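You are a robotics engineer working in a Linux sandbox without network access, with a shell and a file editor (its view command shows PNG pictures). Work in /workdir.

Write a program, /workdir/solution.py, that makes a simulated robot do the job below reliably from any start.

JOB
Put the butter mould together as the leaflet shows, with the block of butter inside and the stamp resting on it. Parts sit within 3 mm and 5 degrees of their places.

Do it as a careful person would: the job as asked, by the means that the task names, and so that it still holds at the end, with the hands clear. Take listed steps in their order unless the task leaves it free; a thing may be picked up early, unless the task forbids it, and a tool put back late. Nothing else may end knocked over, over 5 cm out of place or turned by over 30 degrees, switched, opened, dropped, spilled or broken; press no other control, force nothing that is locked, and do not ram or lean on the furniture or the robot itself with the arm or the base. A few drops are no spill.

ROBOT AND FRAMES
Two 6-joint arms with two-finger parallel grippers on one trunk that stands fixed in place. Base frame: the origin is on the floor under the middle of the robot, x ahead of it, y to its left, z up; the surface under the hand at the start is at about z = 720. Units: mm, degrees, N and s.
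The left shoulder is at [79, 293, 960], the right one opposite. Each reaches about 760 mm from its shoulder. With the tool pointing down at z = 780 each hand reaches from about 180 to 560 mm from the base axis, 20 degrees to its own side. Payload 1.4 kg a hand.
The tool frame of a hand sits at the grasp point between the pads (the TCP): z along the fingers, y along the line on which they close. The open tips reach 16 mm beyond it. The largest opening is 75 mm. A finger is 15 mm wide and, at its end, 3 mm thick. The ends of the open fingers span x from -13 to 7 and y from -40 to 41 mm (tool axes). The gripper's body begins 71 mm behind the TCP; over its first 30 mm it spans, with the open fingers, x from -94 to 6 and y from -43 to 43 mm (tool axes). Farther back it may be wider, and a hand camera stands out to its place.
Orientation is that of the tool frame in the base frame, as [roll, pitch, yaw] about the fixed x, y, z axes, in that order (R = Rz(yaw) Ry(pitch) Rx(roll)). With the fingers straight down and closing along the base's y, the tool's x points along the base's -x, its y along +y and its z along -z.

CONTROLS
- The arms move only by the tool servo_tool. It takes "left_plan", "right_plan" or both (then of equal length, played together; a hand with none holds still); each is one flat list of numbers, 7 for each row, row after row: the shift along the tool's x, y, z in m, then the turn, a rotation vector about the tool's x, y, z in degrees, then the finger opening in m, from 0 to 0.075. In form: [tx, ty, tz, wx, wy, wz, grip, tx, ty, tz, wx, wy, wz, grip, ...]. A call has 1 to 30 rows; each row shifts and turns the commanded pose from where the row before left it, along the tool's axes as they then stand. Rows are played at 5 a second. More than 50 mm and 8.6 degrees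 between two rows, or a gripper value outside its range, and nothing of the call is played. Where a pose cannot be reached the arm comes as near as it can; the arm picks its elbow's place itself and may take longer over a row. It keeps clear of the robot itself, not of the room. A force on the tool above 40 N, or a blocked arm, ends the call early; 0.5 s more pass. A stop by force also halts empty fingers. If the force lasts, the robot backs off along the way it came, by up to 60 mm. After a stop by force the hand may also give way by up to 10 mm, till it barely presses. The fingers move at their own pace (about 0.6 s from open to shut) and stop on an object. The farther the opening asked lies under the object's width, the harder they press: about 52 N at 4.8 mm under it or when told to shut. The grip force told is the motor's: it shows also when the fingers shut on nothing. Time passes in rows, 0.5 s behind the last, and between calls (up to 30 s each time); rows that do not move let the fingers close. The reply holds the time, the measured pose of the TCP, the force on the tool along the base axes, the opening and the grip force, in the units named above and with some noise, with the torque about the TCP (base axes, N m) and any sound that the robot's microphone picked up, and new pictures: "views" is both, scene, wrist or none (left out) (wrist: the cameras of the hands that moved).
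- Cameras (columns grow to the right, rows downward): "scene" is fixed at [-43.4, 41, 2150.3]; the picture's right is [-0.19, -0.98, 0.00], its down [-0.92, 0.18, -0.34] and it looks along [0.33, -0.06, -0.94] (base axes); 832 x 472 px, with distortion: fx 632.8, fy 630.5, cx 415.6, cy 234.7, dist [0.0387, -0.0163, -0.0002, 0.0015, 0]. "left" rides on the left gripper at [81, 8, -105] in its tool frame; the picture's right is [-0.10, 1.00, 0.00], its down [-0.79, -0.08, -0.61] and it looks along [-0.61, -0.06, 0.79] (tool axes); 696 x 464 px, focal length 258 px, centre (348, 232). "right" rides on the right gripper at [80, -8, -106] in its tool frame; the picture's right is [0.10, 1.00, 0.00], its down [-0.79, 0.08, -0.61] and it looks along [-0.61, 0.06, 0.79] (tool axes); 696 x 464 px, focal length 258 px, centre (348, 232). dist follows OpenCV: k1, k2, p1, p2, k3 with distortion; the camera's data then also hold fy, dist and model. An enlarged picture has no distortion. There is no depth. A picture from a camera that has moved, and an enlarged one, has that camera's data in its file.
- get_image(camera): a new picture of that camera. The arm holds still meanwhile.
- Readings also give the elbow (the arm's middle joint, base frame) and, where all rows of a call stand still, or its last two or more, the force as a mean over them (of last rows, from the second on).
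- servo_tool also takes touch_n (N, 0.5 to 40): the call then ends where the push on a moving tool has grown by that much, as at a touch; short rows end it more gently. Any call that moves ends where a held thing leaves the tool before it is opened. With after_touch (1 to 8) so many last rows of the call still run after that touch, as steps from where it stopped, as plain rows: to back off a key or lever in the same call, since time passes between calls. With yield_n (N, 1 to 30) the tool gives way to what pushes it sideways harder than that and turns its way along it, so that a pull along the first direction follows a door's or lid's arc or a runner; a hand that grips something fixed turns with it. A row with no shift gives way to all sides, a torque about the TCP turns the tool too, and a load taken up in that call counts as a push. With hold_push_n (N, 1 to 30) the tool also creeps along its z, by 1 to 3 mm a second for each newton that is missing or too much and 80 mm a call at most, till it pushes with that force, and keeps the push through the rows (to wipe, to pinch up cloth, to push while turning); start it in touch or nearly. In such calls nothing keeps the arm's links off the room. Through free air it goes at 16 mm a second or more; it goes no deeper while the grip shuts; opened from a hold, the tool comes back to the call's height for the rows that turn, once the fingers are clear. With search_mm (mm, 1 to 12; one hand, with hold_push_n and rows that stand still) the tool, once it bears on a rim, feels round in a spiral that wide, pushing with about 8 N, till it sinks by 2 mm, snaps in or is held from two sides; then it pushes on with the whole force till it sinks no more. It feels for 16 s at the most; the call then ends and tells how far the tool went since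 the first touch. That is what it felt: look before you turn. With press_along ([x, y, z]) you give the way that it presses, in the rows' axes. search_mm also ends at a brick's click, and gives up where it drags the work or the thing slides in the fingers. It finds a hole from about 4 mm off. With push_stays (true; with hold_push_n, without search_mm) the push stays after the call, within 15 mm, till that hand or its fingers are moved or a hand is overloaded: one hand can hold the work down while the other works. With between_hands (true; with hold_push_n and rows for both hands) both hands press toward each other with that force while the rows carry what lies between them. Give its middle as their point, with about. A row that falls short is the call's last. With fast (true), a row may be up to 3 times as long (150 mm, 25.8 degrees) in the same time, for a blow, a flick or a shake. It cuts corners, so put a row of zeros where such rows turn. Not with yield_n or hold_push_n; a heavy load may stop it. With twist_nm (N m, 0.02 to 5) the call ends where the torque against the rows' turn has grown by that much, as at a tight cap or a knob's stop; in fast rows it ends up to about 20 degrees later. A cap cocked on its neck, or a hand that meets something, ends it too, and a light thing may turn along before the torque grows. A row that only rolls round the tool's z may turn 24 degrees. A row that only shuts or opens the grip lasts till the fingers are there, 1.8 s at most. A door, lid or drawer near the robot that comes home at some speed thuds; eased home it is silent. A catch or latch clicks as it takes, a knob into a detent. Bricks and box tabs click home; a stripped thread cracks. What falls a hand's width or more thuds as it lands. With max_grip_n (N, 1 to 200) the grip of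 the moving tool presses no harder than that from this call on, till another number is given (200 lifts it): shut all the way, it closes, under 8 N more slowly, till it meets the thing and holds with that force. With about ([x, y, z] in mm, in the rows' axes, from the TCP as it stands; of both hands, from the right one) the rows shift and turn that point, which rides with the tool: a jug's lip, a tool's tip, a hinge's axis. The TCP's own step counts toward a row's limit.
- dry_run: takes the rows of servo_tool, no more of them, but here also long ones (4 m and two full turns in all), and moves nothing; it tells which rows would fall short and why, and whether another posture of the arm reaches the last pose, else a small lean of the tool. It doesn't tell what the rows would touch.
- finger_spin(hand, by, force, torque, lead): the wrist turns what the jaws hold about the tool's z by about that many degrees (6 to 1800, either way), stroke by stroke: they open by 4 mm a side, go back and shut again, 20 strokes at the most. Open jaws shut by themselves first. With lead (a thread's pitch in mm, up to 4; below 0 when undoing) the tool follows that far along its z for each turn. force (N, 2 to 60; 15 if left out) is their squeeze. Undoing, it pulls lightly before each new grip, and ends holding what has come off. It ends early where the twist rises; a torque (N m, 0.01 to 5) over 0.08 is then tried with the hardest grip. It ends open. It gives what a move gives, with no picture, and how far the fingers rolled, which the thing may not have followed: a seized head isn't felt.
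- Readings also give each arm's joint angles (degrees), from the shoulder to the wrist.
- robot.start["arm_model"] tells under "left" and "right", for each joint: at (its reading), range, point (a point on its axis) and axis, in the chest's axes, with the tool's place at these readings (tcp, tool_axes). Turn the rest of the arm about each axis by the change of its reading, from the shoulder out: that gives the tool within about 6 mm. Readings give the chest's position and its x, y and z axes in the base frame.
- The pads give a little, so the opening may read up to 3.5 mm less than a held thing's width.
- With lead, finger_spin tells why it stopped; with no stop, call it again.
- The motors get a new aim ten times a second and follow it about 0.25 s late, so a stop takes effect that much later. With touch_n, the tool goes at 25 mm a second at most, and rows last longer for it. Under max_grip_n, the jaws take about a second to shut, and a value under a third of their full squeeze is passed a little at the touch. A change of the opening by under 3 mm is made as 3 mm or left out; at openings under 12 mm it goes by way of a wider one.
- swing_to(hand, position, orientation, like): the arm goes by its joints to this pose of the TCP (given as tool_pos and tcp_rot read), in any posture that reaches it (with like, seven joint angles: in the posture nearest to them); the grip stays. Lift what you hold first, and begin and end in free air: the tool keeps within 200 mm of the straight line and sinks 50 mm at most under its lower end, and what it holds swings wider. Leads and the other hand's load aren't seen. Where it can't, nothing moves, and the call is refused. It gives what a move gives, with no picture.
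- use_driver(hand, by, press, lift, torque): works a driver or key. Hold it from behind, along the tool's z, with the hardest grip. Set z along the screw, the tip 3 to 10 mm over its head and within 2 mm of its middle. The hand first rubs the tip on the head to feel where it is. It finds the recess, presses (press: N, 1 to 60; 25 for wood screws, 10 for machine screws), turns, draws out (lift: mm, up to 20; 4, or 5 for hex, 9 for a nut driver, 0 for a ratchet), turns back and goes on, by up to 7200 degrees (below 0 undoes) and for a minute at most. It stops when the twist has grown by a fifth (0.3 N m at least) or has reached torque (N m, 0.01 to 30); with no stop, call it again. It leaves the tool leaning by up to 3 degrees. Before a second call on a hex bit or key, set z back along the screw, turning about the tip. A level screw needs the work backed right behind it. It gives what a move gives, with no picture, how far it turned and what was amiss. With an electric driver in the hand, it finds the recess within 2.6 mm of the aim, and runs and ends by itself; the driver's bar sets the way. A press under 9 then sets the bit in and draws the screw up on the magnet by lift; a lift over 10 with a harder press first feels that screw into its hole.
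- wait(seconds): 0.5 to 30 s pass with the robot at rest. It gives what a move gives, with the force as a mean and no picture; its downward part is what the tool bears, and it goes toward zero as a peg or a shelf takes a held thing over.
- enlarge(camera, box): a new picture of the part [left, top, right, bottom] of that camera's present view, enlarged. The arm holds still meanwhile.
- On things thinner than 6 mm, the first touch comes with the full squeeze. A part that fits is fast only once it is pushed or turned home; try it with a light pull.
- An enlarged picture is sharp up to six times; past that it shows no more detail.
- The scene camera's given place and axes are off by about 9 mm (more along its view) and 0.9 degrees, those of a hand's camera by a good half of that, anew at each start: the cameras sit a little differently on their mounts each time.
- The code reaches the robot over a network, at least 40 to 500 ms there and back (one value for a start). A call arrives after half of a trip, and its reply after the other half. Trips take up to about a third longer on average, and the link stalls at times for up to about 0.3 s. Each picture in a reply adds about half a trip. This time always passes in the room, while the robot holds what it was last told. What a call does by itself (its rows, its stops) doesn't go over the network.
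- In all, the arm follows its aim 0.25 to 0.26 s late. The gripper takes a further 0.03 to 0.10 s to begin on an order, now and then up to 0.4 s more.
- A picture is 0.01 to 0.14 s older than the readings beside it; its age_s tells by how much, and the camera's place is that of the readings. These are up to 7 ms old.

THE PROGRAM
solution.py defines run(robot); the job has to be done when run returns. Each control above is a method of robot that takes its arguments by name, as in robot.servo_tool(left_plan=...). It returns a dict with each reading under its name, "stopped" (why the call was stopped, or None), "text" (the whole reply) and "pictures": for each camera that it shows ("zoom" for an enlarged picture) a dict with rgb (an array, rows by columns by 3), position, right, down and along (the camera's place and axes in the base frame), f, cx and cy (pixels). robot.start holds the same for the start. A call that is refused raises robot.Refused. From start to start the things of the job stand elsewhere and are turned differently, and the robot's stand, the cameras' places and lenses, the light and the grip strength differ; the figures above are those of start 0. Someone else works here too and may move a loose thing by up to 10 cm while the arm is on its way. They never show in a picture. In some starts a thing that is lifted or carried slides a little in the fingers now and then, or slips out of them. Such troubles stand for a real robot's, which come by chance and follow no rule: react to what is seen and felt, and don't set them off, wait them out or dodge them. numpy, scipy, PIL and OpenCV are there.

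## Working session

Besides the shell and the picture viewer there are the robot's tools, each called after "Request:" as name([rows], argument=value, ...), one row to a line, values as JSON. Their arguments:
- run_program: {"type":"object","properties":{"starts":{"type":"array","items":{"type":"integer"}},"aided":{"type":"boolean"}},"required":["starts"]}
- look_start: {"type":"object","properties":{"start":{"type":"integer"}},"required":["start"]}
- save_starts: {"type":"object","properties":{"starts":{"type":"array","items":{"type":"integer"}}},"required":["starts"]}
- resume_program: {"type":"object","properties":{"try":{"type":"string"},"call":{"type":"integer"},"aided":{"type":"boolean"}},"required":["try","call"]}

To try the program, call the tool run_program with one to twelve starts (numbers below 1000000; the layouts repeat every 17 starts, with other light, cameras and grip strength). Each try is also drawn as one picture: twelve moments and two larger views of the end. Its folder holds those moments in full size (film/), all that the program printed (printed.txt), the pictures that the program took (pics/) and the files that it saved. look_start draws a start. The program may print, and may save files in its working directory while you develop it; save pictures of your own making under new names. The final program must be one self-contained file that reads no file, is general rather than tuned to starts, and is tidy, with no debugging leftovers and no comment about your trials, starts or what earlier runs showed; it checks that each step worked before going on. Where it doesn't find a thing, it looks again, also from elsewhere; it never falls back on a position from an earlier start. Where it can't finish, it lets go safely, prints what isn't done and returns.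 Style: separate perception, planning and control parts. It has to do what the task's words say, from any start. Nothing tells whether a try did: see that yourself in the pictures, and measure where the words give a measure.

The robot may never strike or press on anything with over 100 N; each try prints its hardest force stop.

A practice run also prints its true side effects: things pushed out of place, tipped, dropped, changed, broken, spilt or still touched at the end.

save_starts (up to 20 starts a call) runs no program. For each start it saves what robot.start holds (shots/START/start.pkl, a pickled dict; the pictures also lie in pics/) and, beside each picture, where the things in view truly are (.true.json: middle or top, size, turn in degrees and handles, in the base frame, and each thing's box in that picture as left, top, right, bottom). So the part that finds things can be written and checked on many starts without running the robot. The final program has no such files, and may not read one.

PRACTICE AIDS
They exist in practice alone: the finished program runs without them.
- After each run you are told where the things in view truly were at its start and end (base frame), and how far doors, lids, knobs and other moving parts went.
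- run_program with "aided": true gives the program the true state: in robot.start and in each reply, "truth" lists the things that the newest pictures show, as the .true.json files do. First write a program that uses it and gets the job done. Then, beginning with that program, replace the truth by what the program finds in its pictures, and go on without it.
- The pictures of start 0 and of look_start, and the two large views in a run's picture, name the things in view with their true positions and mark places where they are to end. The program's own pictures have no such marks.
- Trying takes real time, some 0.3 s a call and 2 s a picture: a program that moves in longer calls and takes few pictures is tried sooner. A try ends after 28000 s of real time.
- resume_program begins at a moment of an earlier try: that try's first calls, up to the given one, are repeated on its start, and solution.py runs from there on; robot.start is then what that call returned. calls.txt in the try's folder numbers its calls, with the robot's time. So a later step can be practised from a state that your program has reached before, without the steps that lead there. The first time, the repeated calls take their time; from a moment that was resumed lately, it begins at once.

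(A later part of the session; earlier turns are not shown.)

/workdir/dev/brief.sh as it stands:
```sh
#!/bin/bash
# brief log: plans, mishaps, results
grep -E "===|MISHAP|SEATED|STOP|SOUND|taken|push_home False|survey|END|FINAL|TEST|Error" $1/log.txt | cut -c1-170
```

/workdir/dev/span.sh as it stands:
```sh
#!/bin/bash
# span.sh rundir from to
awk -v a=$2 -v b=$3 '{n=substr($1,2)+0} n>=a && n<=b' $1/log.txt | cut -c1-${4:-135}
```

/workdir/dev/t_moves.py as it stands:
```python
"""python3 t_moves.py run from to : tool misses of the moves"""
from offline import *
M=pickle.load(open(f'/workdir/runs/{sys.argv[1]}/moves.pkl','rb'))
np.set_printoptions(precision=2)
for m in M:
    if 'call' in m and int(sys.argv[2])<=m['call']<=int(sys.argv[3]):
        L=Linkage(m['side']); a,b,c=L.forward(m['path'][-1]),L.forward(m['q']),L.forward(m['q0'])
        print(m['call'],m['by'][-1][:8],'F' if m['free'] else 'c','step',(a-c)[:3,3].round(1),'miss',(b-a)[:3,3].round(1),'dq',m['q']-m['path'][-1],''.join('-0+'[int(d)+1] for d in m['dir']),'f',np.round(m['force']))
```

```bash
cd /workdir && cat src/24_hand.py src/70_arm.py src/90_job.py; sh dev/brief.sh runs/053_start1039 | tail -50
```

```text
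TABLE = 720.0
FULL_OPENING = 75.0
DOWN = pose(np.diag([-1.0, 1.0, -1.0]))
PAD, TIP, LENS = np.array([(-3.0, 0.0, 6.0), (0.0, 0.0, 16.0), (80.0, 0.0, -105.0)])

# A finger in the tool's frame, from its tip back: z, the x of its back edge, and its thickness.
FINGER = np.array([(16, -4.8, 2.5), (11, -9.4, 3.5), (6, -14.0, 4.4), (0, -18.9, 5.5), (-8, -23.9, 6.8),
                   (-14, -27.7, 8.7), (-20, -31.6, 11.3), (-30, -41, 15.5), (-40, -56, 19.7), (-50, -72, 26),
                   (-60, -95, 32)])
FINGER_FRONT = 6.0
HAND_BODY = [box((-95, 7), 96, (-90, -60)), box((-74, -14), 60, (-200, -90))]
HAND_CAMERA = [box((-14, 78), 24, (-122, -106)), box((74, 102), 42, (-128, -100))]
ARM_LINKS = [box(84, 76, (-40, 300)), box(84, 76, (-40, 288)), box((-100, 36), 68, (-30, 106))]


def finger_boxes(opening):
    return [box((back, FINGER_FRONT + 1), (sign * opening / 2, sign * (opening / 2 + thickness + 0.5)), (low, high + 0.5))
            for sign in (1, -1) for (high, _, _), (low, back, thickness) in zip(FINGER, FINGER[1:])]


def arm_solids(linkage, joints, opening, with_camera=True):
    *links, _, tool = linkage.frames(joints)
    gripper = finger_boxes(opening) + HAND_BODY + (HAND_CAMERA if with_camera else [])
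    return [(frame, link[None]) for frame, link in zip(links, ARM_LINKS)] + [(tool, np.array(gripper))]


FINGER_BALLS = np.array([(x, sign * thickness / 2, min(z, 16 - thickness / 2), thickness / 2)
                         for sign in (1, -1) for z, back, thickness in FINGER
                         for x in np.linspace(back + thickness / 2, FINGER_FRONT - thickness / 2, 4)])
HAND_BALLS = np.vstack([FINGER_BALLS, fill_with_balls(HAND_BODY + HAND_CAMERA) + (0, 0, 0, 3)])
HAND_BALL_SIDES = np.r_[np.sign(FINGER_BALLS[:, 1]), np.zeros(len(HAND_BALLS) - len(FINGER_BALLS))]
LINK_BALLS = [fill_with_balls([link]) + (0, 0, 0, 6) for link in ARM_LINKS]


class FingerOutline:
    """The outline of the two fingers as their own camera sees it; it serves as a Shape."""

    radius = 0.0

    def __init__(self, opening):
        back = [(x, 0, z) for z, x, _ in FINGER[:7]]
        front = [(FINGER_FRONT, 0, FINGER[0, 0])] + [(FINGER_FRONT, thickness, z) for z, _, thickness in FINGER[:9]]
        pieces = np.array([pair for line in (back, front) for pair in zip(line, line[1:])]) + (0, opening / 2, 0)
        pieces = np.vstack([pieces, pieces * (1, -1, 1)])
        self.edge = np.repeat(np.arange(len(pieces)), 3)
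        self.along = (pieces[:, 1] - pieces[:, 0])[self.edge]
        self.points = pieces[self.edge, 0] + self.along * np.tile((0.2, 0.5, 0.8), len(pieces))[:, None]
        self.face_a = self.face_b = np.zeros_like(self.points)

    def edges_from(self, eye):
        return np.arange(len(self.points)), self.points, np.ones(len(self.points), bool)

# ----------------------------------------------------------------------------
# Control
# ----------------------------------------------------------------------------

class Drag:
    """How far an arm's joints rest from their aims: each droops, and trails by its friction. Both are learnt."""

    USUAL_FRICTION = np.array([0.32, 1.55, 0.9, 0.8, 0.7, 0.7])
    SCATTER = np.array([0.08, 0.15, 0.25, 0.3, 0.12, 0.12])
    SAG = np.array([0.1, 0.25, 0.3, 0.7, 0.7, 0.4])

    def __init__(self):
        self.state = np.c_[np.zeros(6), self.USUAL_FRICTION]
        self.covariance = np.c_[self.SAG, 0.25 * self.USUAL_FRICTION][:, None] ** 2 * np.eye(2)

    @staticmethod
    def _terms(joints, direction):
        """What droop and friction count for; the shoulder's friction grows as the arm leans out."""
        load = np.array([1, 0.75 + 0.65 * math.sin(math.radians(joints[1])), 1, 1, 1, 1])
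        return np.c_[np.ones(6), direction * load]

    def aim(self, joints, direction=0):
        """The aims that bring the joints to some angles, if they get there moving in these directions."""
        return joints + (self.state * self._terms(joints, direction)).sum(axis=1)

    def doubt(self, amount):
        """Allows for a change of posture or load."""
        self.covariance += (amount * np.c_[self.SAG, 0.1 * self.USUAL_FRICTION])[:, None] ** 2 * np.eye(2)

    def learn(self, joints, direction, aim, roughness):
        """Takes in where the joints came to rest for some aims; direction 0 tells nothing."""
        terms = self._terms(joints, direction) * (direction != 0)[:, None]
        shared = (self.covariance @ terms[..., None])[..., 0]
        gain = shared / ((terms * shared).sum(axis=1) + (roughness * self.SCATTER) ** 2)[:, None]
        self.state = self.state + gain * np.clip(aim - self.aim(joints, direction), -2, 2)[:, None]
        self.covariance = self.covariance - gain[..., None] * shared[:, None]


class Arm:
    """Drives one arm by its joints, leading each by as much as it drags."""

    LEAST_STEP = np.array([0.06, 0.12, 0.15, 0.15, 0.12, 0.15])

    def __init__(self, robot, side):
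        self.robot, self.side, self.linkage, self.drag = robot, side, Linkage(side), Drag()
        self.read(robot.start)
        self.aim, self.direction, self.adrift, self.opening = self.joints.copy(), np.zeros(6), True, FULL_OPENING

    def read(self, reply):
        """Takes the readings of a reply; the tool's pose sharpens the rounded joint angles."""
        joints = np.delete(reply[f"{self.side}_joint angles"], 2)
        rotation = Rotation.from_euler("xyz", reply[f"{self.side}_tcp_rot"], degrees=True).as_matrix()
        miss = to_twist(inverse(self.linkage.forward(joints)) @ pose(rotation, reply[f"{self.side}_tool_pos"]))
        weights = np.array([0.3, 0.3, 0.3, 1, 1, 1])
        system = np.vstack([self.linkage.jacobian(joints) * weights[:, None], np.eye(6)])
        self.joints = joints + np.linalg.lstsq(system, np.r_[miss * weights, np.zeros(6)], rcond=None)[0]
        self.width, self.reply = reply[f"{self.side}_grip_width"], reply

    def _steps(self, start, end, speed):
        """Aims from `start` to `end`, a row apart."""
        count = 1
        while True:
            aims = np.linspace(start, end, count + 1)
            tools = self.linkage.forward(aims)
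            longest = max((np.array(list(map(offset, tools, tools[1:]))) / (speed, 7.5)).max(),
                          np.abs(end - start).max() / count / max(0.2 * speed, 1.0))
            if longest <= 1:
                return list(aims[1:])
            count = max(count + 1, math.ceil(count * longest))

    def _play(self, aims, **options):
        """Sends the aims as rows; tells whether all of them were played."""
        for first in range(0, len(aims), 30):
            batch = aims[first:first + 30]
            tools = self.linkage.forward([self.aim] + batch)
            rows = [np.r_[to_twist(step) * (1e-3, 1e-3, 1e-3, 1, 1, 1), self.opening * 1e-3]
                    for step in inverse(tools[:-1]) @ tools[1:]]
            self.read(self.robot.servo_tool(**{f"{self.side}_plan": np.ravel(rows).tolist()}, **options))
            self.aim = batch[-1]
            if self.reply["stopped"] or any("out of reach" in key for key in self.reply):
                self.aim, self.direction, self.adrift = self.drag.aim(self.joints), np.zeros(6), True
                self.drag.doubt(3)
                return False
        return True

    def follow(self, path, speed=30.0, free=True):
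        """Moves through joint targets at `speed` mm a row. A move through free air teaches how the joints drag."""
        aims, here, moved, direction = [self.aim], self.joints, np.zeros(6), self.direction
        for target in np.clip(path, self.linkage.LOW + 1, self.linkage.HIGH - 1.5):
            moving = np.abs(target - here) > self.LEAST_STEP
            moved = np.where(moving, np.where(moved * (target - here) > 0, moved, 0) + target - here, moved)
            turning, direction = moving & (np.sign(moved) != direction), np.where(moving, np.sign(moved), direction)
            if turning.any():
                aims += self._steps(aims[-1], np.where(turning, self.drag.aim(here, 0.7 * direction), aims[-1]), 45)
            still = np.clip(aims[-1], self.drag.aim(here, -1), self.drag.aim(here, 1))
            aims += self._steps(aims[-1], np.where(moving, self.drag.aim(target, direction), still), speed)
            here = np.where(moving, target, here)
        self.drag.doubt(0.08 + 0.02 * np.abs(here - self.joints).max())
        start, self.direction, done = self.joints, direction, self._play(aims[1:] + aims[-1:])
        if done and free:
            stirred, short = direction * (self.joints - start) > 0.05, direction * (here - self.joints) > 0
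            telling = (np.abs(moved) > 2 * self.LEAST_STEP) & (stirred | short)
            self.drag.learn(self.joints, direction * telling, self.aim, 1 + (speed / 15) ** 2)
        return done

    def relax(self):
        """Stops pushing against whatever the tool bears on."""
        self.direction = np.zeros(6)
        return self._play(self._steps(self.aim, self.drag.aim(self.joints), 6))

    def anchor(self):
        """Sends the aim as an absolute pose; at the start and after a stop the robot's own may differ from it."""
        tool = self.linkage.forward(self.aim)
        angles = Rotation.from_matrix(tool[:3, :3]).as_euler("xyz", degrees=True)
        self.read(self.robot.swing_to(hand=self.side, position=tool[:3, 3].tolist(), orientation=angles.tolist(),
                                      like=np.insert(self.aim, 2, 0).tolist()))
        self.adrift, self.direction, self.drag = False, np.zeros(6), Drag()

    def grip(self, opening, force):
        """Sets the fingers, and waits until they have come to rest."""
        self.opening = opening
        self.drag.doubt(0.7)
        for _ in range(4):
            before = self.width
            self._play([self.aim] * 3, max_grip_n=force)
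            if abs(self.width - opening) < 1.5 or abs(self.width - before) < 1.0:
                return
# ----------------------------------------------------------------------------
# The job
# ----------------------------------------------------------------------------

class Job:
    """Works through the leaflet's steps, and starts anew from what it sees when one goes wrong."""

    MOST_CARRIES, MOST_REPEATS = 50, 5

    def __init__(self, robot):
        self.robot, self.skills, self.mishaps = robot, Skills(robot), collections.Counter()
        self.world, self.planner = self.skills.world, self.skills.planner
        self.uncalibrated = [side for side in self.world.hands if not self.world.calibrate(self.world.cameras[side])]
        self.unsettled, self.in_doubt, self.tries = True, True, 0
        self.troubles = (Mishap, robot.Refused, np.linalg.LinAlgError)

    def run(self):
        for _ in range(self.MOST_CARRIES):
            try:
                if not self._advance():
                    break
            except self.troubles as mishap:
                print(f"Planning anew: {mishap}")
                self.unsettled, self.in_doubt = True, self.in_doubt or not isinstance(mishap, Surprise)
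                stage = str(mishap), len(self.world.loose_parts())
                self.mishaps[stage] += 1
                if self.mishaps[stage] > self.MOST_REPEATS:
                    break
        self._withdraw()
        self._report()

    def _advance(self):
        """Makes the next carry; tells whether there was one to make."""
        if self.unsettled:
            self._step_back()
        self._locate()
        held = self.world.held()
        self.tries = self.tries + 1 if held else 0
        carry = self.planner.onward(held, may_seat=self.tries < 2) if held else self.planner.next_carry()
        if carry is None:
            self.skills.inspect()
            return False
        if not np.isfinite(carry.cost):
            for part in self.world.loose_parts():
                if part.handled and part is not held:
                    self.world.lose(part)
            raise Mishap("no hand has a way to make the next step")
        if not held:
            self._begin(carry)
        if self.world.held():
            self.skills.deliver(carry)
        return True

    def _begin(self, carry):
        try:
            (self.skills.shove if carry.held is None else self.skills.take)(carry)
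        except Mishap as mishap:
            if not isinstance(mishap, Surprise):
                self.planner.discourage(carry)
            raise

    def _step_back(self):
        """Frees the hands from whatever they were doing; a part stays in the fingers."""
        held = self.world.held()
        if held and not held.kind.fit:
            self.skills.let_go(held)
        for side in self.world.hands:
            self.skills.rise(side)
        for side, arm in self.skills.arms.items():
            if arm.adrift:
                self.skills.park(side)
        self.unsettled = False

    def _missing(self):
        return [thing for thing in self.world.lost() if thing is self.world.base or thing.kind.fit or self.world.borne_by(thing)]

    def _locate(self):
        """Checks all places after a mishap, and finds what is lost: from the posts, then from one lookout after another."""
        world, skills = self.world, self.skills
        if not self._missing() and (world.held() or not self.in_doubt):
            return
        skills.park_both()
        self.in_doubt = False
        self.uncalibrated = [side for side in self.uncalibrated if not world.calibrate(world.whole_view(side))]
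        world.survey()
        for posture, side in itertools.product(LOOKOUTS, world.hands):
            if self._missing():
                skills.park(other(side))
                skills.travel(side, posture)
                world.survey()
        world.note_ground()
        if world.base.lost and world.borne_by(world.base):
            world.lose(world.borne_by(world.base)[-1])      # the mould looks different if its last part has come out
        if self._missing():
            raise Mishap(f"the {self._missing()[0].name} is nowhere to be seen")

    def _withdraw(self):
        """Puts down what is still held and takes both hands clear."""
        for last_try in (False, False, True, True):
            try:
                self._step_back()
                held = self.world.held()
                carry = held and self.planner.onward(held, may_seat=False)
                if carry and np.isfinite(carry.cost) and not last_try:
                    self.skills.deliver(carry)
                elif held:
                    self.skills.set_down(held)
                return self.skills.park_both()
            except self.troubles as mishap:
                print(f"While withdrawing: {mishap}")

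    def _report(self):
        undone = [part.name for part in self.world.loose_parts()]
        print("Not in place: " + ", ".join(undone) if undone else "The mould is put together.")


def run(robot):
    Job(robot).run()
[19 8s]  survey 21 lost []
[19 8s] === PLAN side board left cost 3.0 [ 42.5  -0.   56.6  76.1  -0.  163.1] TABLE [353.7  10.2] [505.2 109.2] z THEN side board right cost 4.1 [-74.2   0.   46.7   0.
[31 80s]  taken, width 11.4 N 51.0 in hand [-1.  -0.1  3.3 -0.1  0.2  0. ]
[45 110s]  taken, width 11.6 N 50.9 in hand [-0.1  0.3  0.1  0.3 -0.   0. ]
[81 183s]  SEATED side board
[81 183s] === PLAN side board left cost 11.1 [ 74.5  -0.   45.6  76.1  -0.  163.1] TABLE [468.4  59.9] [336.7  40.2] z
[96 243s]  taken, width 11.6 N 51.0 in hand [ 1.  -0.6 -0.2  0.1  0.5  0.6]
[103 260s] === PLAN side board right cost 4.7 [ 42.7  -0.   55.4  90.   -0.  155.9] SEAT [ -0.  -33.5]
[117 290s]  taken, width 11.4 N 50.7 in hand [ 1.5 -0.   2.4 -0.  -0.   0. ]
[147 357s]  SEATED side board
[147 357s] === PLAN end board left cost 3.8 [ -2.5   0.   54.6   0.  -50.    0. ] SEAT [52.  0.]
[160 385s]  taken, width 9.1 N 51.3 in hand [-1.   0.  -1.4  0.1  1.6 -0.1]
[206 480s]  SEATED end board
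[206 480s] === PLAN end board right cost 3.9 [ -2.5   0.   54.6   0.  -50.    0. ] SEAT [-52.   0.]
[220 512s]  taken, width 9.1 N 51.2 in hand [ 0.9  0.1  0.7  0.1 -0.2  0.2]
[252 579s]  SEATED end board
[252 579s] === PLAN hoop right cost 5.6 [-73.1  13.6  20.7 -23.5 -23.5 -87.8] SEAT [0. 0.]
[264 602s]  taken, width 11.2 N 51.4 in hand [ 0.2 -1.2 -0.4 -0.  -0.3  0.2]
[283 640s]  SEATED hoop
[283 640s] === PLAN butter right cost 7.7 [ -6.7   0.   45.4   0.  -60.    0. ] SEAT [0. 0.]
[295 663s]  taken, width 46.8 N 8.9 in hand [-1.1 -0.  -0.3 -0.   1.2  0. ]
[330 718s]  SEATED butter
[330 718s] === PLAN stamp right cost 12.4 [ -63.1   30.3   22.2 -135.2   42.7   67. ] SHOVE [ 268.5 -136.2] [67.1  0. ] x
[335 731s] MISHAP the stamp is not where it was in _advance
[343 738s]  survey 162 lost []
[343 738s] === PLAN stamp right cost 2.4 [-0.8  0.  54.7  0.  20.   0. ] TABLE [ 239.6 -165.4] [44.4 73.5] z
[350 775s] MISHAP the stamp is not where it was in take
[357 784s]  survey 176 lost []
[357 784s] === PLAN stamp right cost 3.9 [  1.1  -1.1  54.5  15.7  37.9 -43.1] TABLE [ 263.4 -194.8] [ 89.6 100.7] z
[368 830s] STOP servo_tool None [('right hand out of reach, approached as far as the arm can', "row 6 (row 6: the arm would meet the robot's body; short by 4.0 mm and 0.0
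[368 830s] MISHAP the right arm was stopped: out of reach in take
[369 831s] STOP servo_tool None [('right hand out of reach, approached as far as the arm can', "row 1 (row 1: the arm would meet the robot's body; short by 8.0 mm and 0.0
[369 831s] MISHAP the right arm was stopped: out of reach in rise
[370 832s] STOP servo_tool None [('right hand out of reach, approached as far as the arm can', "row 1 (row 1: the arm would meet the robot's body; short by 8.0 mm and 0.0
[370 832s] MISHAP the right arm was stopped: out of reach in rise
[371 833s] STOP servo_tool None [('right hand out of reach, approached as far as the arm can', "row 1 (row 1: the arm would meet the robot's body; short by 8.0 mm and 0.0
[371 833s] MISHAP the right arm was stopped: out of reach in rise
[372 834s] STOP servo_tool None [('right hand out of reach, approached as far as the arm can', "row 1 (row 1: the arm would meet the robot's body; short by 8.0 mm and 0.0
[372 834s] MISHAP the right arm was stopped: out of reach in rise
[373 835s] STOP servo_tool None [('right hand out of reach, approached as far as the arm can', "row 1 (row 1: the arm would meet the robot's body; short by 8.0 mm and 0.0
[373 835s] MISHAP the right arm was stopped: out of reach in rise
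[374 836s] STOP servo_tool None [('right hand out of reach, approached as far as the arm can', "row 1 (row 1: the arm would meet the robot's body; short by 8.0 mm and 0.0
[374 836s] MISHAP the right arm was stopped: out of reach in rise
[375 837s] STOP servo_tool None [('right hand out of reach, approached as far as the arm can', "row 1 (row 1: the arm would meet the robot's body; short by 8.0 mm and 0.0
[375 837s] MISHAP the right arm was stopped: out of reach in rise
[376 838s] STOP servo_tool None [('right hand out of reach, approached as far as the arm can', "row 1 (row 1: the arm would meet the robot's body; short by 8.0 mm and 0.0
[376 838s] MISHAP the right arm was stopped: out of reach in rise
[377 839s] STOP servo_tool None [('right hand out of reach, approached as far as the arm can', "row 1 (row 1: the arm would meet the robot's body; short by 8.0 mm and 0.0
[377 839s] MISHAP the right arm was stopped: out of reach in rise
[377 839s] END real 1748 s cpu 175 s
```

```bash
cd /workdir && sh dev/span.sh runs/053_start1039 357 372 400; cd dev && python3 t_moves.py 053_start1039 360 372; cat ../solution.py | head -60; cat ../src/22_linkage.py
```

```text
[357 784s]    look 170 s St=0.85 
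[357 784s]    look 171 l St=- 
[357 784s]    look 172 s St=0.84 
[357 784s]    look 173 l St=- 
[357 784s]  find stamp True [ 183.7 -153.9  720. ] 45 tilt 0 
[357 784s]  pail [array([ 500., -634.])]
[357 784s]  survey 176 lost []
[357 784s] === PLAN stamp right cost 3.9 [  1.1  -1.1  54.5  15.7  37.9 -43.1] TABLE [ 263.4 -194.8] [ 89.6 100.7] z
[360 816s]    look 177 r St=0.89 
[362 819s]    look 178 r St=1.00 
[365 824s]    look 179 r St=1.00 
[368 830s] STOP servo_tool None [('right hand out of reach, approached as far as the arm can', "row 6 (row 6: the arm would meet the robot's body; short by 4.0 mm and 0.0 degrees)")]
[368 830s] MISHAP the right arm was stopped: out of reach in take
[368 830s]  > rise
[368 830s]  > rise
[369 831s] STOP servo_tool None [('right hand out of reach, approached as far as the arm can', "row 1 (row 1: the arm would meet the robot's body; short by 8.0 mm and 0.0 degrees)")]
[369 831s] MISHAP the right arm was stopped: out of reach in rise
[369 831s]  > rise
[369 831s]  > rise
[370 832s] STOP servo_tool None [('right hand out of reach, approached as far as the arm can', "row 1 (row 1: the arm would meet the robot's body; short by 8.0 mm and 0.0 degrees)")]
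[370 832s] MISHAP the right arm was stopped: out of reach in rise
[370 832s]  > rise
[370 832s]  > rise
[371 833s] STOP servo_tool None [('right hand out of reach, approached as far as the arm can', "row 1 (row 1: the arm would meet the robot's body; short by 8.0 mm and 0.0 degrees)")]
[371 833s] MISHAP the right arm was stopped: out of reach in rise
[371 833s]  > rise
[371 833s]  > rise
[372 834s] STOP servo_tool None [('right hand out of reach, approached as far as the arm can', "row 1 (row 1: the arm would meet the robot's body; short by 8.0 mm and 0.0 degrees)")]
[372 834s] MISHAP the right arm was stopped: out of reach in rise
[372 834s]  > rise
[372 834s]  > rise
361 _glide F step [-12.    6.9 -31.8] miss [-1.  -0.1 -0.5] dq [ 0.06  0.36 -0.09  0.19 -0.06  0.08] +++--+ f [-0.  0.  1.]
363 _settle F step [-2.7 -0.  -7.4] miss [-1.  -1.1 -0.5] dq [-0.12  0.16  0.17 -0.02  0.   -0.09] +++--+ f [ 0. -1.  1.]
364 _glide c step [ -9.8   0.9 -24. ] miss [ 0.9  0.3 -0.7] dq [-0.08  0.28 -0.29  0.04 -0.05 -0.13] +++--+ f [ 0. -0.  1.]
368 _glide c step [-0.2 -0.1 25.8] miss [ 2.2  1.3 -9.2] dq [ 0.02  1.39 -0.25 -1.77  0.07  0.17] +-++-+ f [ 1.  1. -2.]
369 _glide c step [-0.5 -0.3 98.6] miss [  0.3   0.2 -98.6] dq [ -0.01  15.3    3.54 -18.79  -0.02  -0.01] +--+-+ f [ 2.  1. -1.]
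370 _glide c step [-0.5 -0.3 98.6] miss [  0.5   0.3 -98.6] dq [ -0.    15.29   3.52 -18.8    0.    -0.  ] +--+-+ f [ 2.  1. -3.]
371 _glide c step [-0.5 -0.3 98.6] miss [  0.5   0.3 -98.6] dq [ -0.    15.29   3.52 -18.8    0.    -0.  ] +--+-+ f [ 1. -0. -2.]
372 _glide c step [-0.5 -0.3 98.6] miss [  0.5   0.3 -98.5] dq [ -0.    15.28   3.52 -18.79  -0.    -0.  ] +--+-+ f [ 2. -0. -1.]
def run(robot):
    print(robot.start['left_grip_width'],robot.start['left_grasp_force'],robot.start['left_tool_pos'])
    robot.enlarge(camera='left',box=[230,150,470,310])
class Linkage:
    """The kinematics of one arm. Joint angles run from the shoulder out; all methods take arrays."""

    UPPER_ARM, FOREARM, WRIST, SHOULDER_OFFSET, STRAIGHT_ELBOW = 264.0, 252.25, 74.0, 20.0, 13.76
    TOOL = shift(44.0, 0.0, 166.27)
    LOW = np.array([-148, -88, 22, -88, 2, -118.0])
    HIGH = np.array([173, 118, 175, 88, 178, 118.0])
    STIFFNESS = np.array([80, 80, 80, 10, 10, 10.0])     # N m a radian

    def __init__(self, side):
        self.sign = 1 if side == "right" else -1
        self.root = np.array([60, -300 * self.sign, 960.0])

    def frames(self, joints):
        """Frames at the shoulder, the elbow, the forearm's end, the wrist and the tool; z runs along each link."""
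        q = np.moveaxis(np.asarray(joints, float), -1, 0)
        shoulder = shift(*self.root) @ turn("z", self.sign * q[0]) @ shift(self.SHOULDER_OFFSET) @ turn("y", q[1])
        elbow = shoulder @ shift(z=self.UPPER_ARM) @ turn("y", q[2] - self.STRAIGHT_ELBOW)
        knuckle = elbow @ shift(z=self.FOREARM) @ turn("y", q[3] + self.STRAIGHT_ELBOW)
        wrist = knuckle @ shift(z=self.WRIST) @ turn("x", self.sign * (q[4] - 90))
        return shoulder, elbow, knuckle, wrist, wrist @ turn("z", self.sign * q[5]) @ self.TOOL

    def forward(self, joints):
        return self.frames(joints)[-1]

    def inverse(self, tool, spare=0.0):
        """The joint angles for a tool pose; beyond reach, those of the arm `spare` mm short of straight."""
        wrist = tool @ inverse(self.TOOL)
        x, y, z = np.moveaxis(wrist[..., :3, 3] - self.root, -1, 0)
        azimuth = np.degrees(np.arctan2(y, x))
        local = turn("z", -azimuth) @ wrist
        pitch = np.arctan2(local[..., 0, 2], local[..., 2, 2]) % (2 * math.pi)
        sideways = -np.degrees(np.arcsin(np.clip(local[..., 1, 2], -1, 1)))
        roll = np.degrees(np.arctan2(local[..., 1, 0], local[..., 1, 1]))
        out, up = np.hypot(x, y) - self.SHOULDER_OFFSET - self.WRIST * np.sin(pitch), z - self.WRIST * np.cos(pitch)
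        a, b = self.UPPER_ARM, self.FOREARM
        span = np.minimum(np.hypot(out, up), a + b - spare)
        bend = np.arccos(np.clip((span ** 2 - a * a - b * b) / (2 * a * b), -1, 1))
        lean = np.degrees(np.arctan2(out, up) - np.arctan2(b * np.sin(bend), a + b * np.cos(bend)))
        elbow = np.degrees(bend) + self.STRAIGHT_ELBOW
        return np.stack([self.sign * azimuth, lean, elbow, np.degrees(pitch) - lean - elbow,
                         90 + self.sign * sideways, self.sign * roll], axis=-1)

    def margin(self, joints):
        """How many degrees the tightest joint is from the end of its range."""
        return np.minimum(joints - self.LOW, self.HIGH - joints).min(axis=-1)

    def jacobian(self, joints):
        """The tool's twist, in its own frame, for one degree of each joint."""
        steps = inverse(self.forward(joints)) @ self.forward(joints + 1e-3 * np.eye(6))
        return np.vstack([steps[:, :3, 3].T, np.degrees(steps[:, (2, 0, 1), (1, 2, 0)]).T]) / 1e-3

    def give(self, joints, point, force):
        """How far the joints must be sent on for a point of the tool to push with a force (robot's frame)."""
        levers = self.forward(joints)[:3, :3] @ (adjoint(shift(*-point)) @ self.jacobian(joints))[:3]
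        return np.degrees(np.degrees(1e-3 * levers).T @ force / self.STIFFNESS)
```

```bash
cd /workdir && ls -d runs/054* && cat runs/054*/printed.txt | cut -c1-250 | head -60; ls dev | tr '\n' ' '
```

```text
runs/054_start1026
36.4 16.6 [610.8, 291.8, 746.4]
_lib.py all_detect.sh all_plan.sh attempts.py basic.py brief.sh build.py colours.py drops.py ed.py fall.py fallback_034.py fallback_039.py fallback_052.py fallen.pkl fingers.py fingers2.py harness.py kb.py keys.py kin.py kp.py lay.png lay.py laydraw.py layouts.py m1.png m2.png meas1.py measure.py mont.py moves.py offline.py resume.sh seated_stats.py span.sh t8.py t_base.py t_body.py t_cal.py t_cand.py t_detect.py t_fall.py t_fallen.py t_find.py t_find2.py t_grip.py t_grip2.py t_grip3.py t_hand.py t_ins.py t_leaf.py t_leaf2.py t_mem.py t_moves.py t_pail.py t_plan.py t_prec.py t_prec2.py t_prec3.py t_recon.py t_rel.py t_state.py t_survey.py t_way.py t_way2.py t_weak.py truth.py x_fric.py x_joint.py x_stiff.py 
```

```bash
cd /workdir && cat dev/t_body.py | head -40; cat > solution.py <<'EOF'
import numpy as np, re
from scipy.spatial.transform import Rotation as R
def P(r,p):
    T=np.eye(4);T[:3,:3]=r;T[:3,3]=p;return T
def rows(a,ts,g):
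    out=[]
    for b in ts:
        d=np.linalg.inv(a)@b
        out+=list(d[:3,3]/1e3)+list(R.from_matrix(d[:3,:3]).as_rotvec(degrees=True))+[g];a=b
    return out
def run(robot):
    s=robot.servo_tool(right_plan=[0,0,0,0,0,0,0.0]*4)
    T0=P(R.from_euler('xyz',s['right_tcp_rot'],degrees=True).as_matrix(),s['right_tool_pos'])
    D=np.diag([-1.,1,-1])
    first=True
    for name,pitch,yaw in (('lean40',40,0),('lean40y90',40,90),('down y90',0,90)):
        rot=R.from_euler('y',pitch,degrees=True).as_matrix()@R.from_euler('z',yaw,degrees=True).as_matrix()@D
        print(name,rot[:,2])
        for y in (-150,0):
            for z in (740,755,770,785,800,815,830,845,860,880):
                r=robot.dry_run(right_plan=rows(T0,[P(rot,(330,y,900)),P(rot,(300,y,z)),P(rot,(100,y,z))],0.0))
                print(y,z,r['text'].replace('\n',' | ')[:420])
EOF
```

```text
import pickle,time
def run(robot):
    rng=np.random.default_rng(0); out=[]; t0=time.time()
    S=Skills(robot); S.park('left'); S.park('right')
    for side in ('right','left'):
        S.travel(side,np.array([20,15,92,70,90,0.])); arm=S.arms[side]; L=arm.linkage; n=0
        while n<(450 if side=='right' else 150):
            tool=shift(rng.uniform(120,300),L.sign*rng.uniform(-520,200),rng.uniform(740,950))@turn('z',rng.uniform(0,360))@turn('y',rng.uniform(0,60))@turn('z',rng.uniform(0,360))@DOWN
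            q=L.inverse(tool)
            if L.margin(q)<3: continue
            c=clearance(hand_balls(tool,60),[TRUNK_SOLID],200)
            if c<-70 or c>70: continue
            n+=1; T=L.forward(np.linspace(arm.aim,q,7))
            rows=[np.r_[to_twist(s)*(1e-3,1e-3,1e-3,1,1,1),0.075] for s in inverse(T[:-1])@T[1:]]
            try: r=robot.dry_run(**{side+'_plan':np.ravel(rows).tolist()})['text']
            except robot.Refused as e: r='REF '+str(e)
            out.append((side,arm.aim.copy(),q,r))
        S.park(side)
    pickle.dump(out,open('body.pkl','wb')); print(time.time()-t0); [print(o[3][:400]) for o in out[:4]]
```

Request:
run_program(starts=[1039], aided=true)

```text
start 1039: the program ran to its end; ended at 21 s after 61 calls; force stops 0; side effects: none; picture: runs/055_start1039/film.png
truly, at the start (base frame, mm): butter mould base middle [629.0, -29.0, 731.0], turned -108.0 degrees; grooved side board middle [780.0, 175.0, 763.0], turned -167.0 degrees; dark end board middle [510.0, 117.0, 758.0], turned -97.0 degrees; grooved side board middle [762.0, 253.0, 763.0], turned -167.0 degrees; dark end board middle [517.0, 177.0, 758.0], turned -97.0 degrees; mould hoop middle [400.0, -368.0, 728.0], turned 131.0 degrees; block of cold butter middle [364.0, -94.0, 751.0], turned -41.0 degrees; butter stamp middle [207.0, -198.0, 749.0], turned -137.0 degrees; butter slab middle [328.0, -35.0, 725.0], turned -122.0 degrees; short board rack middle [513.0, 147.0, 732.0], turned -7.0 degrees
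truly, at the end (base frame, mm): butter mould base middle [629.0, -29.0, 731.0], turned -108.0 degrees; grooved side board middle [780.0, 175.0, 763.0], turned -167.0 degrees; dark end board middle [510.0, 117.0, 758.0], turned -97.0 degrees; grooved side board middle [762.0, 253.0, 763.0], turned -167.0 degrees; dark end board middle [517.0, 177.0, 758.0], turned -97.0 degrees; mould hoop middle [400.0, -368.0, 728.0], turned 131.0 degrees; block of cold butter middle [364.0, -94.0, 751.0], turned -41.0 degrees; butter stamp middle [207.0, -198.0, 749.0], turned -137.0 degrees; butter slab middle [328.0, -35.0, 725.0], turned -122.0 degrees; short board rack middle [513.0, 147.0, 732.0], turned -7.0 degrees
 posture reaches the last pose from here)
-150 800 right hand would fall short: row 3 (row 3: the arm would meet the robot's body; short by 91.0 mm and 0.0 degrees; no clear posture reaches the last pose from here)
-150 815 right hand would fall short: row 3 (row 3: the arm would meet the robot's body; short by 85.0 mm and 0.0 degrees; no clear posture reaches the last pose from here)
-150 830 right hand would fall short: row 3 (row 3: the arm would meet the robot's body; short by 79.0 mm and 0.0 degrees; no clear posture reaches the last pose from here)
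-150 845 right hand would fall short: row 3 (row 3: the arm would meet the robot's body; short by 73.0 mm and 0.0 degrees; no clear posture reaches the last pose from here)
-150 860 right hand would fall short: row 3 (row 3: the arm would meet the robot's body; short by 69.0 mm and 0.0 degrees; no clear posture reaches the last pose from here)
-150 880 every row is in reach
0 740 right hand would fall short: row 3 (row 3: the arm would meet the robot's body; short by 109.0 mm and 0.0 degrees; no clear posture reaches the last pose from here)
0 755 right hand would fall short: row 3 (row 3: the arm would meet the robot's body; short by 109.0 mm and 0.0 degrees; no clear posture reaches the last pose from here)
0 770 right hand would fall short: row 3 (row 3: the arm would meet the robot's body; short by 109.0 mm and 0.0 degrees; no clear posture reaches the last pose from here)
0 785 right hand would fall short: row 3 (row 3: the arm would meet the robot's body; short by 109.0 mm and 0.0 degrees; no clear posture reaches the last pose from here)
0 800 right hand would fall short: row 3 (row 3: the arm would meet the robot's body; short by 91.0 mm and 0.0 degrees; no clear posture reaches the last pose from here)
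0 815 right hand would fall short: row 3 (row 3: the arm would meet the robot's body; short by 85.0 mm and 0.0 degrees; no clear posture reaches the last pose from here)
0 830 right hand would fall short: row 3 (row 3: the arm would meet the robot's body; short by 79.0 mm and 0.0 degrees; no clear posture reaches the last pose from here)
0 845 right hand would fall short: row 3 (row 3: the arm would meet the robot's body; short by 73.0 mm and 0.0 degrees; no clear posture reaches the last pose from here)
0 860 right hand would fall short: row 3 (row 3: the arm would meet the robot's body; short by 69.0 mm and 0.0 degrees; no clear posture reaches the last pose from here)
0 880 every row is in reach
```

```bash
cd /workdir && sed -e 's/right hand would fall short: //' -e 's/; no clear posture reaches the last pose from here//' runs/055_start1039/printed.txt | cut -c1-170; ls runs/*/body.pkl
```

```text
lean40 [-0.64278761  0.         -0.76604444]
-150 740 row 1, 2, 3 (row 1: joint 4 at its end (1 is at the shoulder); short by 21.0 mm and 18.0 degrees; it does with the tool turned by [0.0, 30.0, 0.0] degrees about 
-150 755 row 1, 2, 3 (row 1: joint 4 at its end (1 is at the shoulder); short by 21.0 mm and 18.0 degrees; it does with the tool turned by [0.0, 30.0, 0.0] degrees about 
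-150 770 row 1, 2, 3 (row 1: joint 4 at its end (1 is at the shoulder); short by 21.0 mm and 18.0 degrees)
-150 785 row 1, 2, 3 (row 1: joint 4 at its end (1 is at the shoulder); short by 21.0 mm and 18.0 degrees)
-150 800 row 1, 2, 3 (row 1: joint 4 at its end (1 is at the shoulder); short by 21.0 mm and 18.0 degrees)
-150 815 row 1, 2, 3 (row 1: joint 4 at its end (1 is at the shoulder); short by 21.0 mm and 18.0 degrees)
-150 830 row 1, 2, 3 (row 1: joint 4 at its end (1 is at the shoulder); short by 21.0 mm and 18.0 degrees)
-150 845 row 1, 2, 3 (row 1: joint 4 at its end (1 is at the shoulder); short by 21.0 mm and 18.0 degrees)
-150 860 row 1, 2, 3 (row 1: joint 4 at its end (1 is at the shoulder); short by 21.0 mm and 18.0 degrees)
-150 880 row 1, 2 (row 1: joint 4 at its end (1 is at the shoulder); short by 21.0 mm and 18.0 degrees; another posture of the arm reaches the last pose)
0 740 row 1, 2, 3 (row 1: joint 4 at its end (1 is at the shoulder); short by 95.0 mm and 23.0 degrees)
0 755 row 1, 2, 3 (row 1: joint 4 at its end (1 is at the shoulder); short by 95.0 mm and 23.0 degrees)
0 770 row 1, 2, 3 (row 1: joint 4 at its end (1 is at the shoulder); short by 95.0 mm and 23.0 degrees)
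0 785 row 1, 2, 3 (row 1: joint 4 at its end (1 is at the shoulder); short by 95.0 mm and 23.0 degrees)
0 800 row 1, 2, 3 (row 1: joint 4 at its end (1 is at the shoulder); short by 95.0 mm and 23.0 degrees)
0 815 row 1, 2, 3 (row 1: joint 4 at its end (1 is at the shoulder); short by 95.0 mm and 23.0 degrees)
0 830 row 1, 2, 3 (row 1: joint 4 at its end (1 is at the shoulder); short by 95.0 mm and 23.0 degrees)
0 845 row 1, 2, 3 (row 1: joint 4 at its end (1 is at the shoulder); short by 95.0 mm and 23.0 degrees)
0 860 row 1, 2, 3 (row 1: joint 4 at its end (1 is at the shoulder); short by 95.0 mm and 23.0 degrees)
0 880 row 1, 2, 3 (row 1: joint 4 at its end (1 is at the shoulder); short by 95.0 mm and 23.0 degrees; another posture of the arm reaches the last pose)
lean40y90 [-0.64278761  0.         -0.76604444]
-150 740 row 1, 2, 3 (row 1: joint 4 at its end (1 is at the shoulder); short by 18.0 mm and 36.0 degrees)
-150 755 row 1, 2, 3 (row 1: joint 4 at its end (1 is at the shoulder); short by 18.0 mm and 36.0 degrees)
-150 770 row 1, 2, 3 (row 1: joint 4 at its end (1 is at the shoulder); short by 18.0 mm and 36.0 degrees)
-150 785 row 1, 2, 3 (row 1: joint 4 at its end (1 is at the shoulder); short by 18.0 mm and 36.0 degrees)
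-150 800 row 1, 2, 3 (row 1: joint 4 at its end (1 is at the shoulder); short by 18.0 mm and 36.0 degrees)
-150 815 row 1, 2, 3 (row 1: joint 4 at its end (1 is at the shoulder); short by 18.0 mm and 36.0 degrees)
-150 830 row 1, 2, 3 (row 1: joint 4 at its end (1 is at the shoulder); short by 18.0 mm and 36.0 degrees)
-150 845 row 1, 2, 3 (row 1: joint 4 at its end (1 is at the shoulder); short by 18.0 mm and 36.0 degrees)
-150 860 row 1, 2, 3 (row 1: joint 4 at its end (1 is at the shoulder); short by 18.0 mm and 36.0 degrees)
-150 880 row 1, 2 (row 1: joint 4 at its end (1 is at the shoulder); short by 18.0 mm and 36.0 degrees; another posture of the arm reaches the last pose)
0 740 row 1, 2, 3 (row 1: joint 4 at its end (1 is at the shoulder); short by 75.0 mm and 44.0 degrees)
0 755 row 1, 2, 3 (row 1: joint 4 at its end (1 is at the shoulder); short by 75.0 mm and 44.0 degrees)
0 770 row 1, 2, 3 (row 1: joint 4 at its end (1 is at the shoulder); short by 75.0 mm and 44.0 degrees)
0 785 row 1, 2, 3 (row 1: joint 4 at its end (1 is at the shoulder); short by 75.0 mm and 44.0 degrees)
0 800 row 1, 2, 3 (row 1: joint 4 at its end (1 is at the shoulder); short by 75.0 mm and 44.0 degrees)
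0 815 row 1, 2, 3 (row 1: joint 4 at its end (1 is at the shoulder); short by 75.0 mm and 44.0 degrees)
0 830 row 1, 2, 3 (row 1: joint 4 at its end (1 is at the shoulder); short by 75.0 mm and 44.0 degrees)
0 845 row 1, 2, 3 (row 1: joint 4 at its end (1 is at the shoulder); short by 75.0 mm and 44.0 degrees)
0 860 row 1, 2, 3 (row 1: joint 4 at its end (1 is at the shoulder); short by 75.0 mm and 44.0 degrees)
0 880 row 1, 2, 3 (row 1: joint 4 at its end (1 is at the shoulder); short by 75.0 mm and 44.0 degrees; another posture of the arm reaches the last pose)
down y90 [ 0.  0. -1.]
-150 740 row 3 (row 3: the arm would meet the robot's body; short by 109.0 mm and 0.0 degrees)
-150 755 row 3 (row 3: the arm would meet the robot's body; short by 109.0 mm and 0.0 degrees)
-150 770 row 3 (row 3: the arm would meet the robot's body; short by 109.0 mm and 0.0 degrees)
-150 785 row 3 (row 3: the arm would meet the robot's body; short by 109.0 mm and 0.0 degrees)
-150 800 row 3 (row 3: the arm would meet the robot's body; short by 91.0 mm and 0.0 degrees)
-150 815 row 3 (row 3: the arm would meet the robot's body; short by 85.0 mm and 0.0 degrees)
-150 830 row 3 (row 3: the arm would meet the robot's body; short by 79.0 mm and 0.0 degrees)
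-150 845 row 3 (row 3: the arm would meet the robot's body; short by 73.0 mm and 0.0 degrees)
-150 860 row 3 (row 3: the arm would meet the robot's body; short by 69.0 mm and 0.0 degrees)
-150 880 every row is in reach
0 740 row 3 (row 3: the arm would meet the robot's body; short by 109.0 mm and 0.0 degrees)
0 755 row 3 (row 3: the arm would meet the robot's body; short by 109.0 mm and 0.0 degrees)
0 770 row 3 (row 3: the arm would meet the robot's body; short by 109.0 mm and 0.0 degrees)
0 785 row 3 (row 3: the arm would meet the robot's body; short by 109.0 mm and 0.0 degrees)
0 800 row 3 (row 3: the arm would meet the robot's body; short by 91.0 mm and 0.0 degrees)
0 815 row 3 (row 3: the arm would meet the robot's body; short by 85.0 mm and 0.0 degrees)
0 830 row 3 (row 3: the arm would meet the robot's body; short by 79.0 mm and 0.0 degrees)
0 845 row 3 (row 3: the arm would meet the robot's body; short by 73.0 mm and 0.0 degrees)
0 860 row 3 (row 3: the arm would meet the robot's body; short by 69.0 mm and 0.0 degrees)
0 880 every row is in reach
runs/035_start2/body.pkl
```

```bash
cd /workdir && sh dev/span.sh runs/053_start1039 0 19 260; sh dev/span.sh runs/053_start1039 330 357 220
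```

```text
[0 0s] calibrate left True
[0 0s] calibrate right True
[0 0s]  > rise
[0 0s]  > rise
[8 8s]    look 1 s B=0.95 
[8 8s]  find base True [639.8 -13.8 720. ] 73 tilt 0 
[9 8s]    look 2 s LR=0.80 S=0.94 S=0.91 
[9 8s]  find long rack True [778.3 226.5 720.1] -166 tilt 0 
[10 8s]    look 3 s SR=0.95 E=0.96 E=0.92 
[10 8s]  find short rack True [522.5 155.2 720. ] -6 tilt 0 
[11 8s]    look 4 s H=0.98 
[11 8s]  find hoop True [ 418.3 -365.1  719.9] 132 tilt 0 
[11 8s]    look 5 s B=0.93 LR=0.89 S=0.92 S=0.88 SR=0.96 E=0.96 E=0.94 H=0.96 
[11 8s]    look 6 l B=0.90 LR=0.92 S=0.93 S=0.95 SR=0.95 E=1.00 E=0.98 H=0.94 
[11 8s]    look 7 r B=0.85 LR=0.89 S=0.90 S=0.87 SR=0.87 E=0.86 E=0.92 H=0.99 
[12 8s]    look 8 s Lf=0.98 
[12 8s]  find leaflet True [ 713.2 -226.5  722.3] -126 tilt 29 
[15 8s]    look 9 s Bu=0.69 
[15 8s]    look 10 l Bu=0.79 
[15 8s]    look 11 r Bu=0.99 
[15 8s]    look 12 s Bu=0.76 
[15 8s]    look 13 l Bu=0.31 
[15 8s]    look 14 r Bu=0.26 
[15 8s]  find butter True [364.4 -91.1 728.8] -41 tilt 11 
[18 8s]    look 15 s St=0.62 
[18 8s]    look 16 l St=- 
[18 8s]    look 17 r St=- 
[18 8s]  find stamp True [ 222.6 -184.1  744.8] 27 tilt 114 
[19 8s]    look 18 l Sl=0.70 
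[19 8s]  find slab True [332.3 -34.3 720. ] 58 tilt 0 
[19 8s]  pail [array([ 500., -640.])]
[19 8s]  survey 21 lost []
[19 8s] === PLAN side board left cost 3.0 [ 42.5  -0.   56.6  76.1  -0.  163.1] TABLE [353.7  10.2] [505.2 109.2] z THEN side board right cost 4.1 [-74.2   0.   46.7   0.  -40.    0. ] SEAT [ 0.  33.5]
[330 718s]    look 147 r B=- S=0.97 S=1.00 E=0.92 E=0.75 H=0.96 Bu=0.91 
[330 718s]   REL [-0.   0.1 -0.1  0.   0.  -0.2] base [629.1 -25. ] 72.9
[330 718s]  SEATED butter
[330 718s] === PLAN stamp right cost 12.4 [ -63.1   30.3   22.2 -135.2   42.7   67. ] SHOVE [ 268.5 -136.2] [67.1  0. ] x
[333 731s]    look 148 r St=0.26 
[334 731s]    look 149 r St=0.11 
[335 731s]    look 150 l St=0.20 
[335 731s] MISHAP the stamp is not where it was in _advance
[335 731s]  > rise
[335 731s]  > rise
[340 738s]    look 151 s B=0.87 LR=0.75 S=0.90 S=0.97 SR=0.91 E=1.00 E=0.96 H=0.94 Lf=1.00 Bu=1.00 Sl=0.88 
[340 738s]    look 152 l B=0.86 LR=0.77 S=0.91 S=0.98 SR=0.98 E=0.93 E=0.97 H=0.99 Lf=0.83 Bu=1.00 Sl=0.94 
[340 738s]    look 153 r B=0.76 LR=0.88 S=0.94 S=0.96 SR=0.98 E=0.67 E=0.81 H=0.97 Lf=0.86 Bu=1.00 Sl=0.74 
[343 738s]    look 154 s St=0.73 
[343 738s]    look 155 l St=0.75 
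[343 738s]    look 156 r St=- 
[343 738s]    look 157 s St=0.88 
[343 738s]    look 158 l St=0.39 
[343 738s]    look 159 r St=- 
[343 738s]  find stamp True [ 210.5 -198.9  720.5] 43 tilt 0 
[343 738s]  pail [array([ 500., -634.])]
[343 738s]  survey 162 lost []
[343 738s] === PLAN stamp right cost 2.4 [-0.8  0.  54.7  0.  20.   0. ] TABLE [ 239.6 -165.4] [44.4 73.5] z
[346 772s]    look 163 r St=1.00 
[348 775s]    look 164 r St=0.13 
[349 775s]    look 165 r St=0.37 
[350 775s]    look 166 l St=0.08 
[350 775s] MISHAP the stamp is not where it was in take
[350 775s]  > rise
[350 775s]  > rise
[355 784s]    look 167 s B=0.85 LR=0.76 S=0.91 S=0.97 SR=0.91 E=1.00 E=0.96 H=0.93 Lf=1.00 Bu=1.00 Sl=0.87 
[355 784s]    look 168 l B=0.86 LR=0.76 S=0.90 S=0.98 SR=0.98 E=0.93 E=0.97 H=0.99 Lf=0.84 Bu=1.00 Sl=0.95 
[355 784s]    look 169 r B=0.75 LR=0.87 S=0.96 S=0.95 SR=0.92 E=0.75 E=0.86 H=0.96 Lf=0.75 Bu=1.00 Sl=0.73 
[357 784s]    look 170 s St=0.85 
[357 784s]    look 171 l St=- 
[357 784s]    look 172 s St=0.84 
[357 784s]    look 173 l St=- 
[357 784s]  find stamp True [ 183.7 -153.9  720. ] 45 tilt 0 
[357 784s]  pail [array([ 500., -634.])]
[357 784s]  survey 176 lost []
[357 784s] === PLAN stamp right cost 3.9 [  1.1  -1.1  54.5  15.7  37.9 -43.1] TABLE [ 263.4 -194.8] [ 89.6 100.7] z
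```

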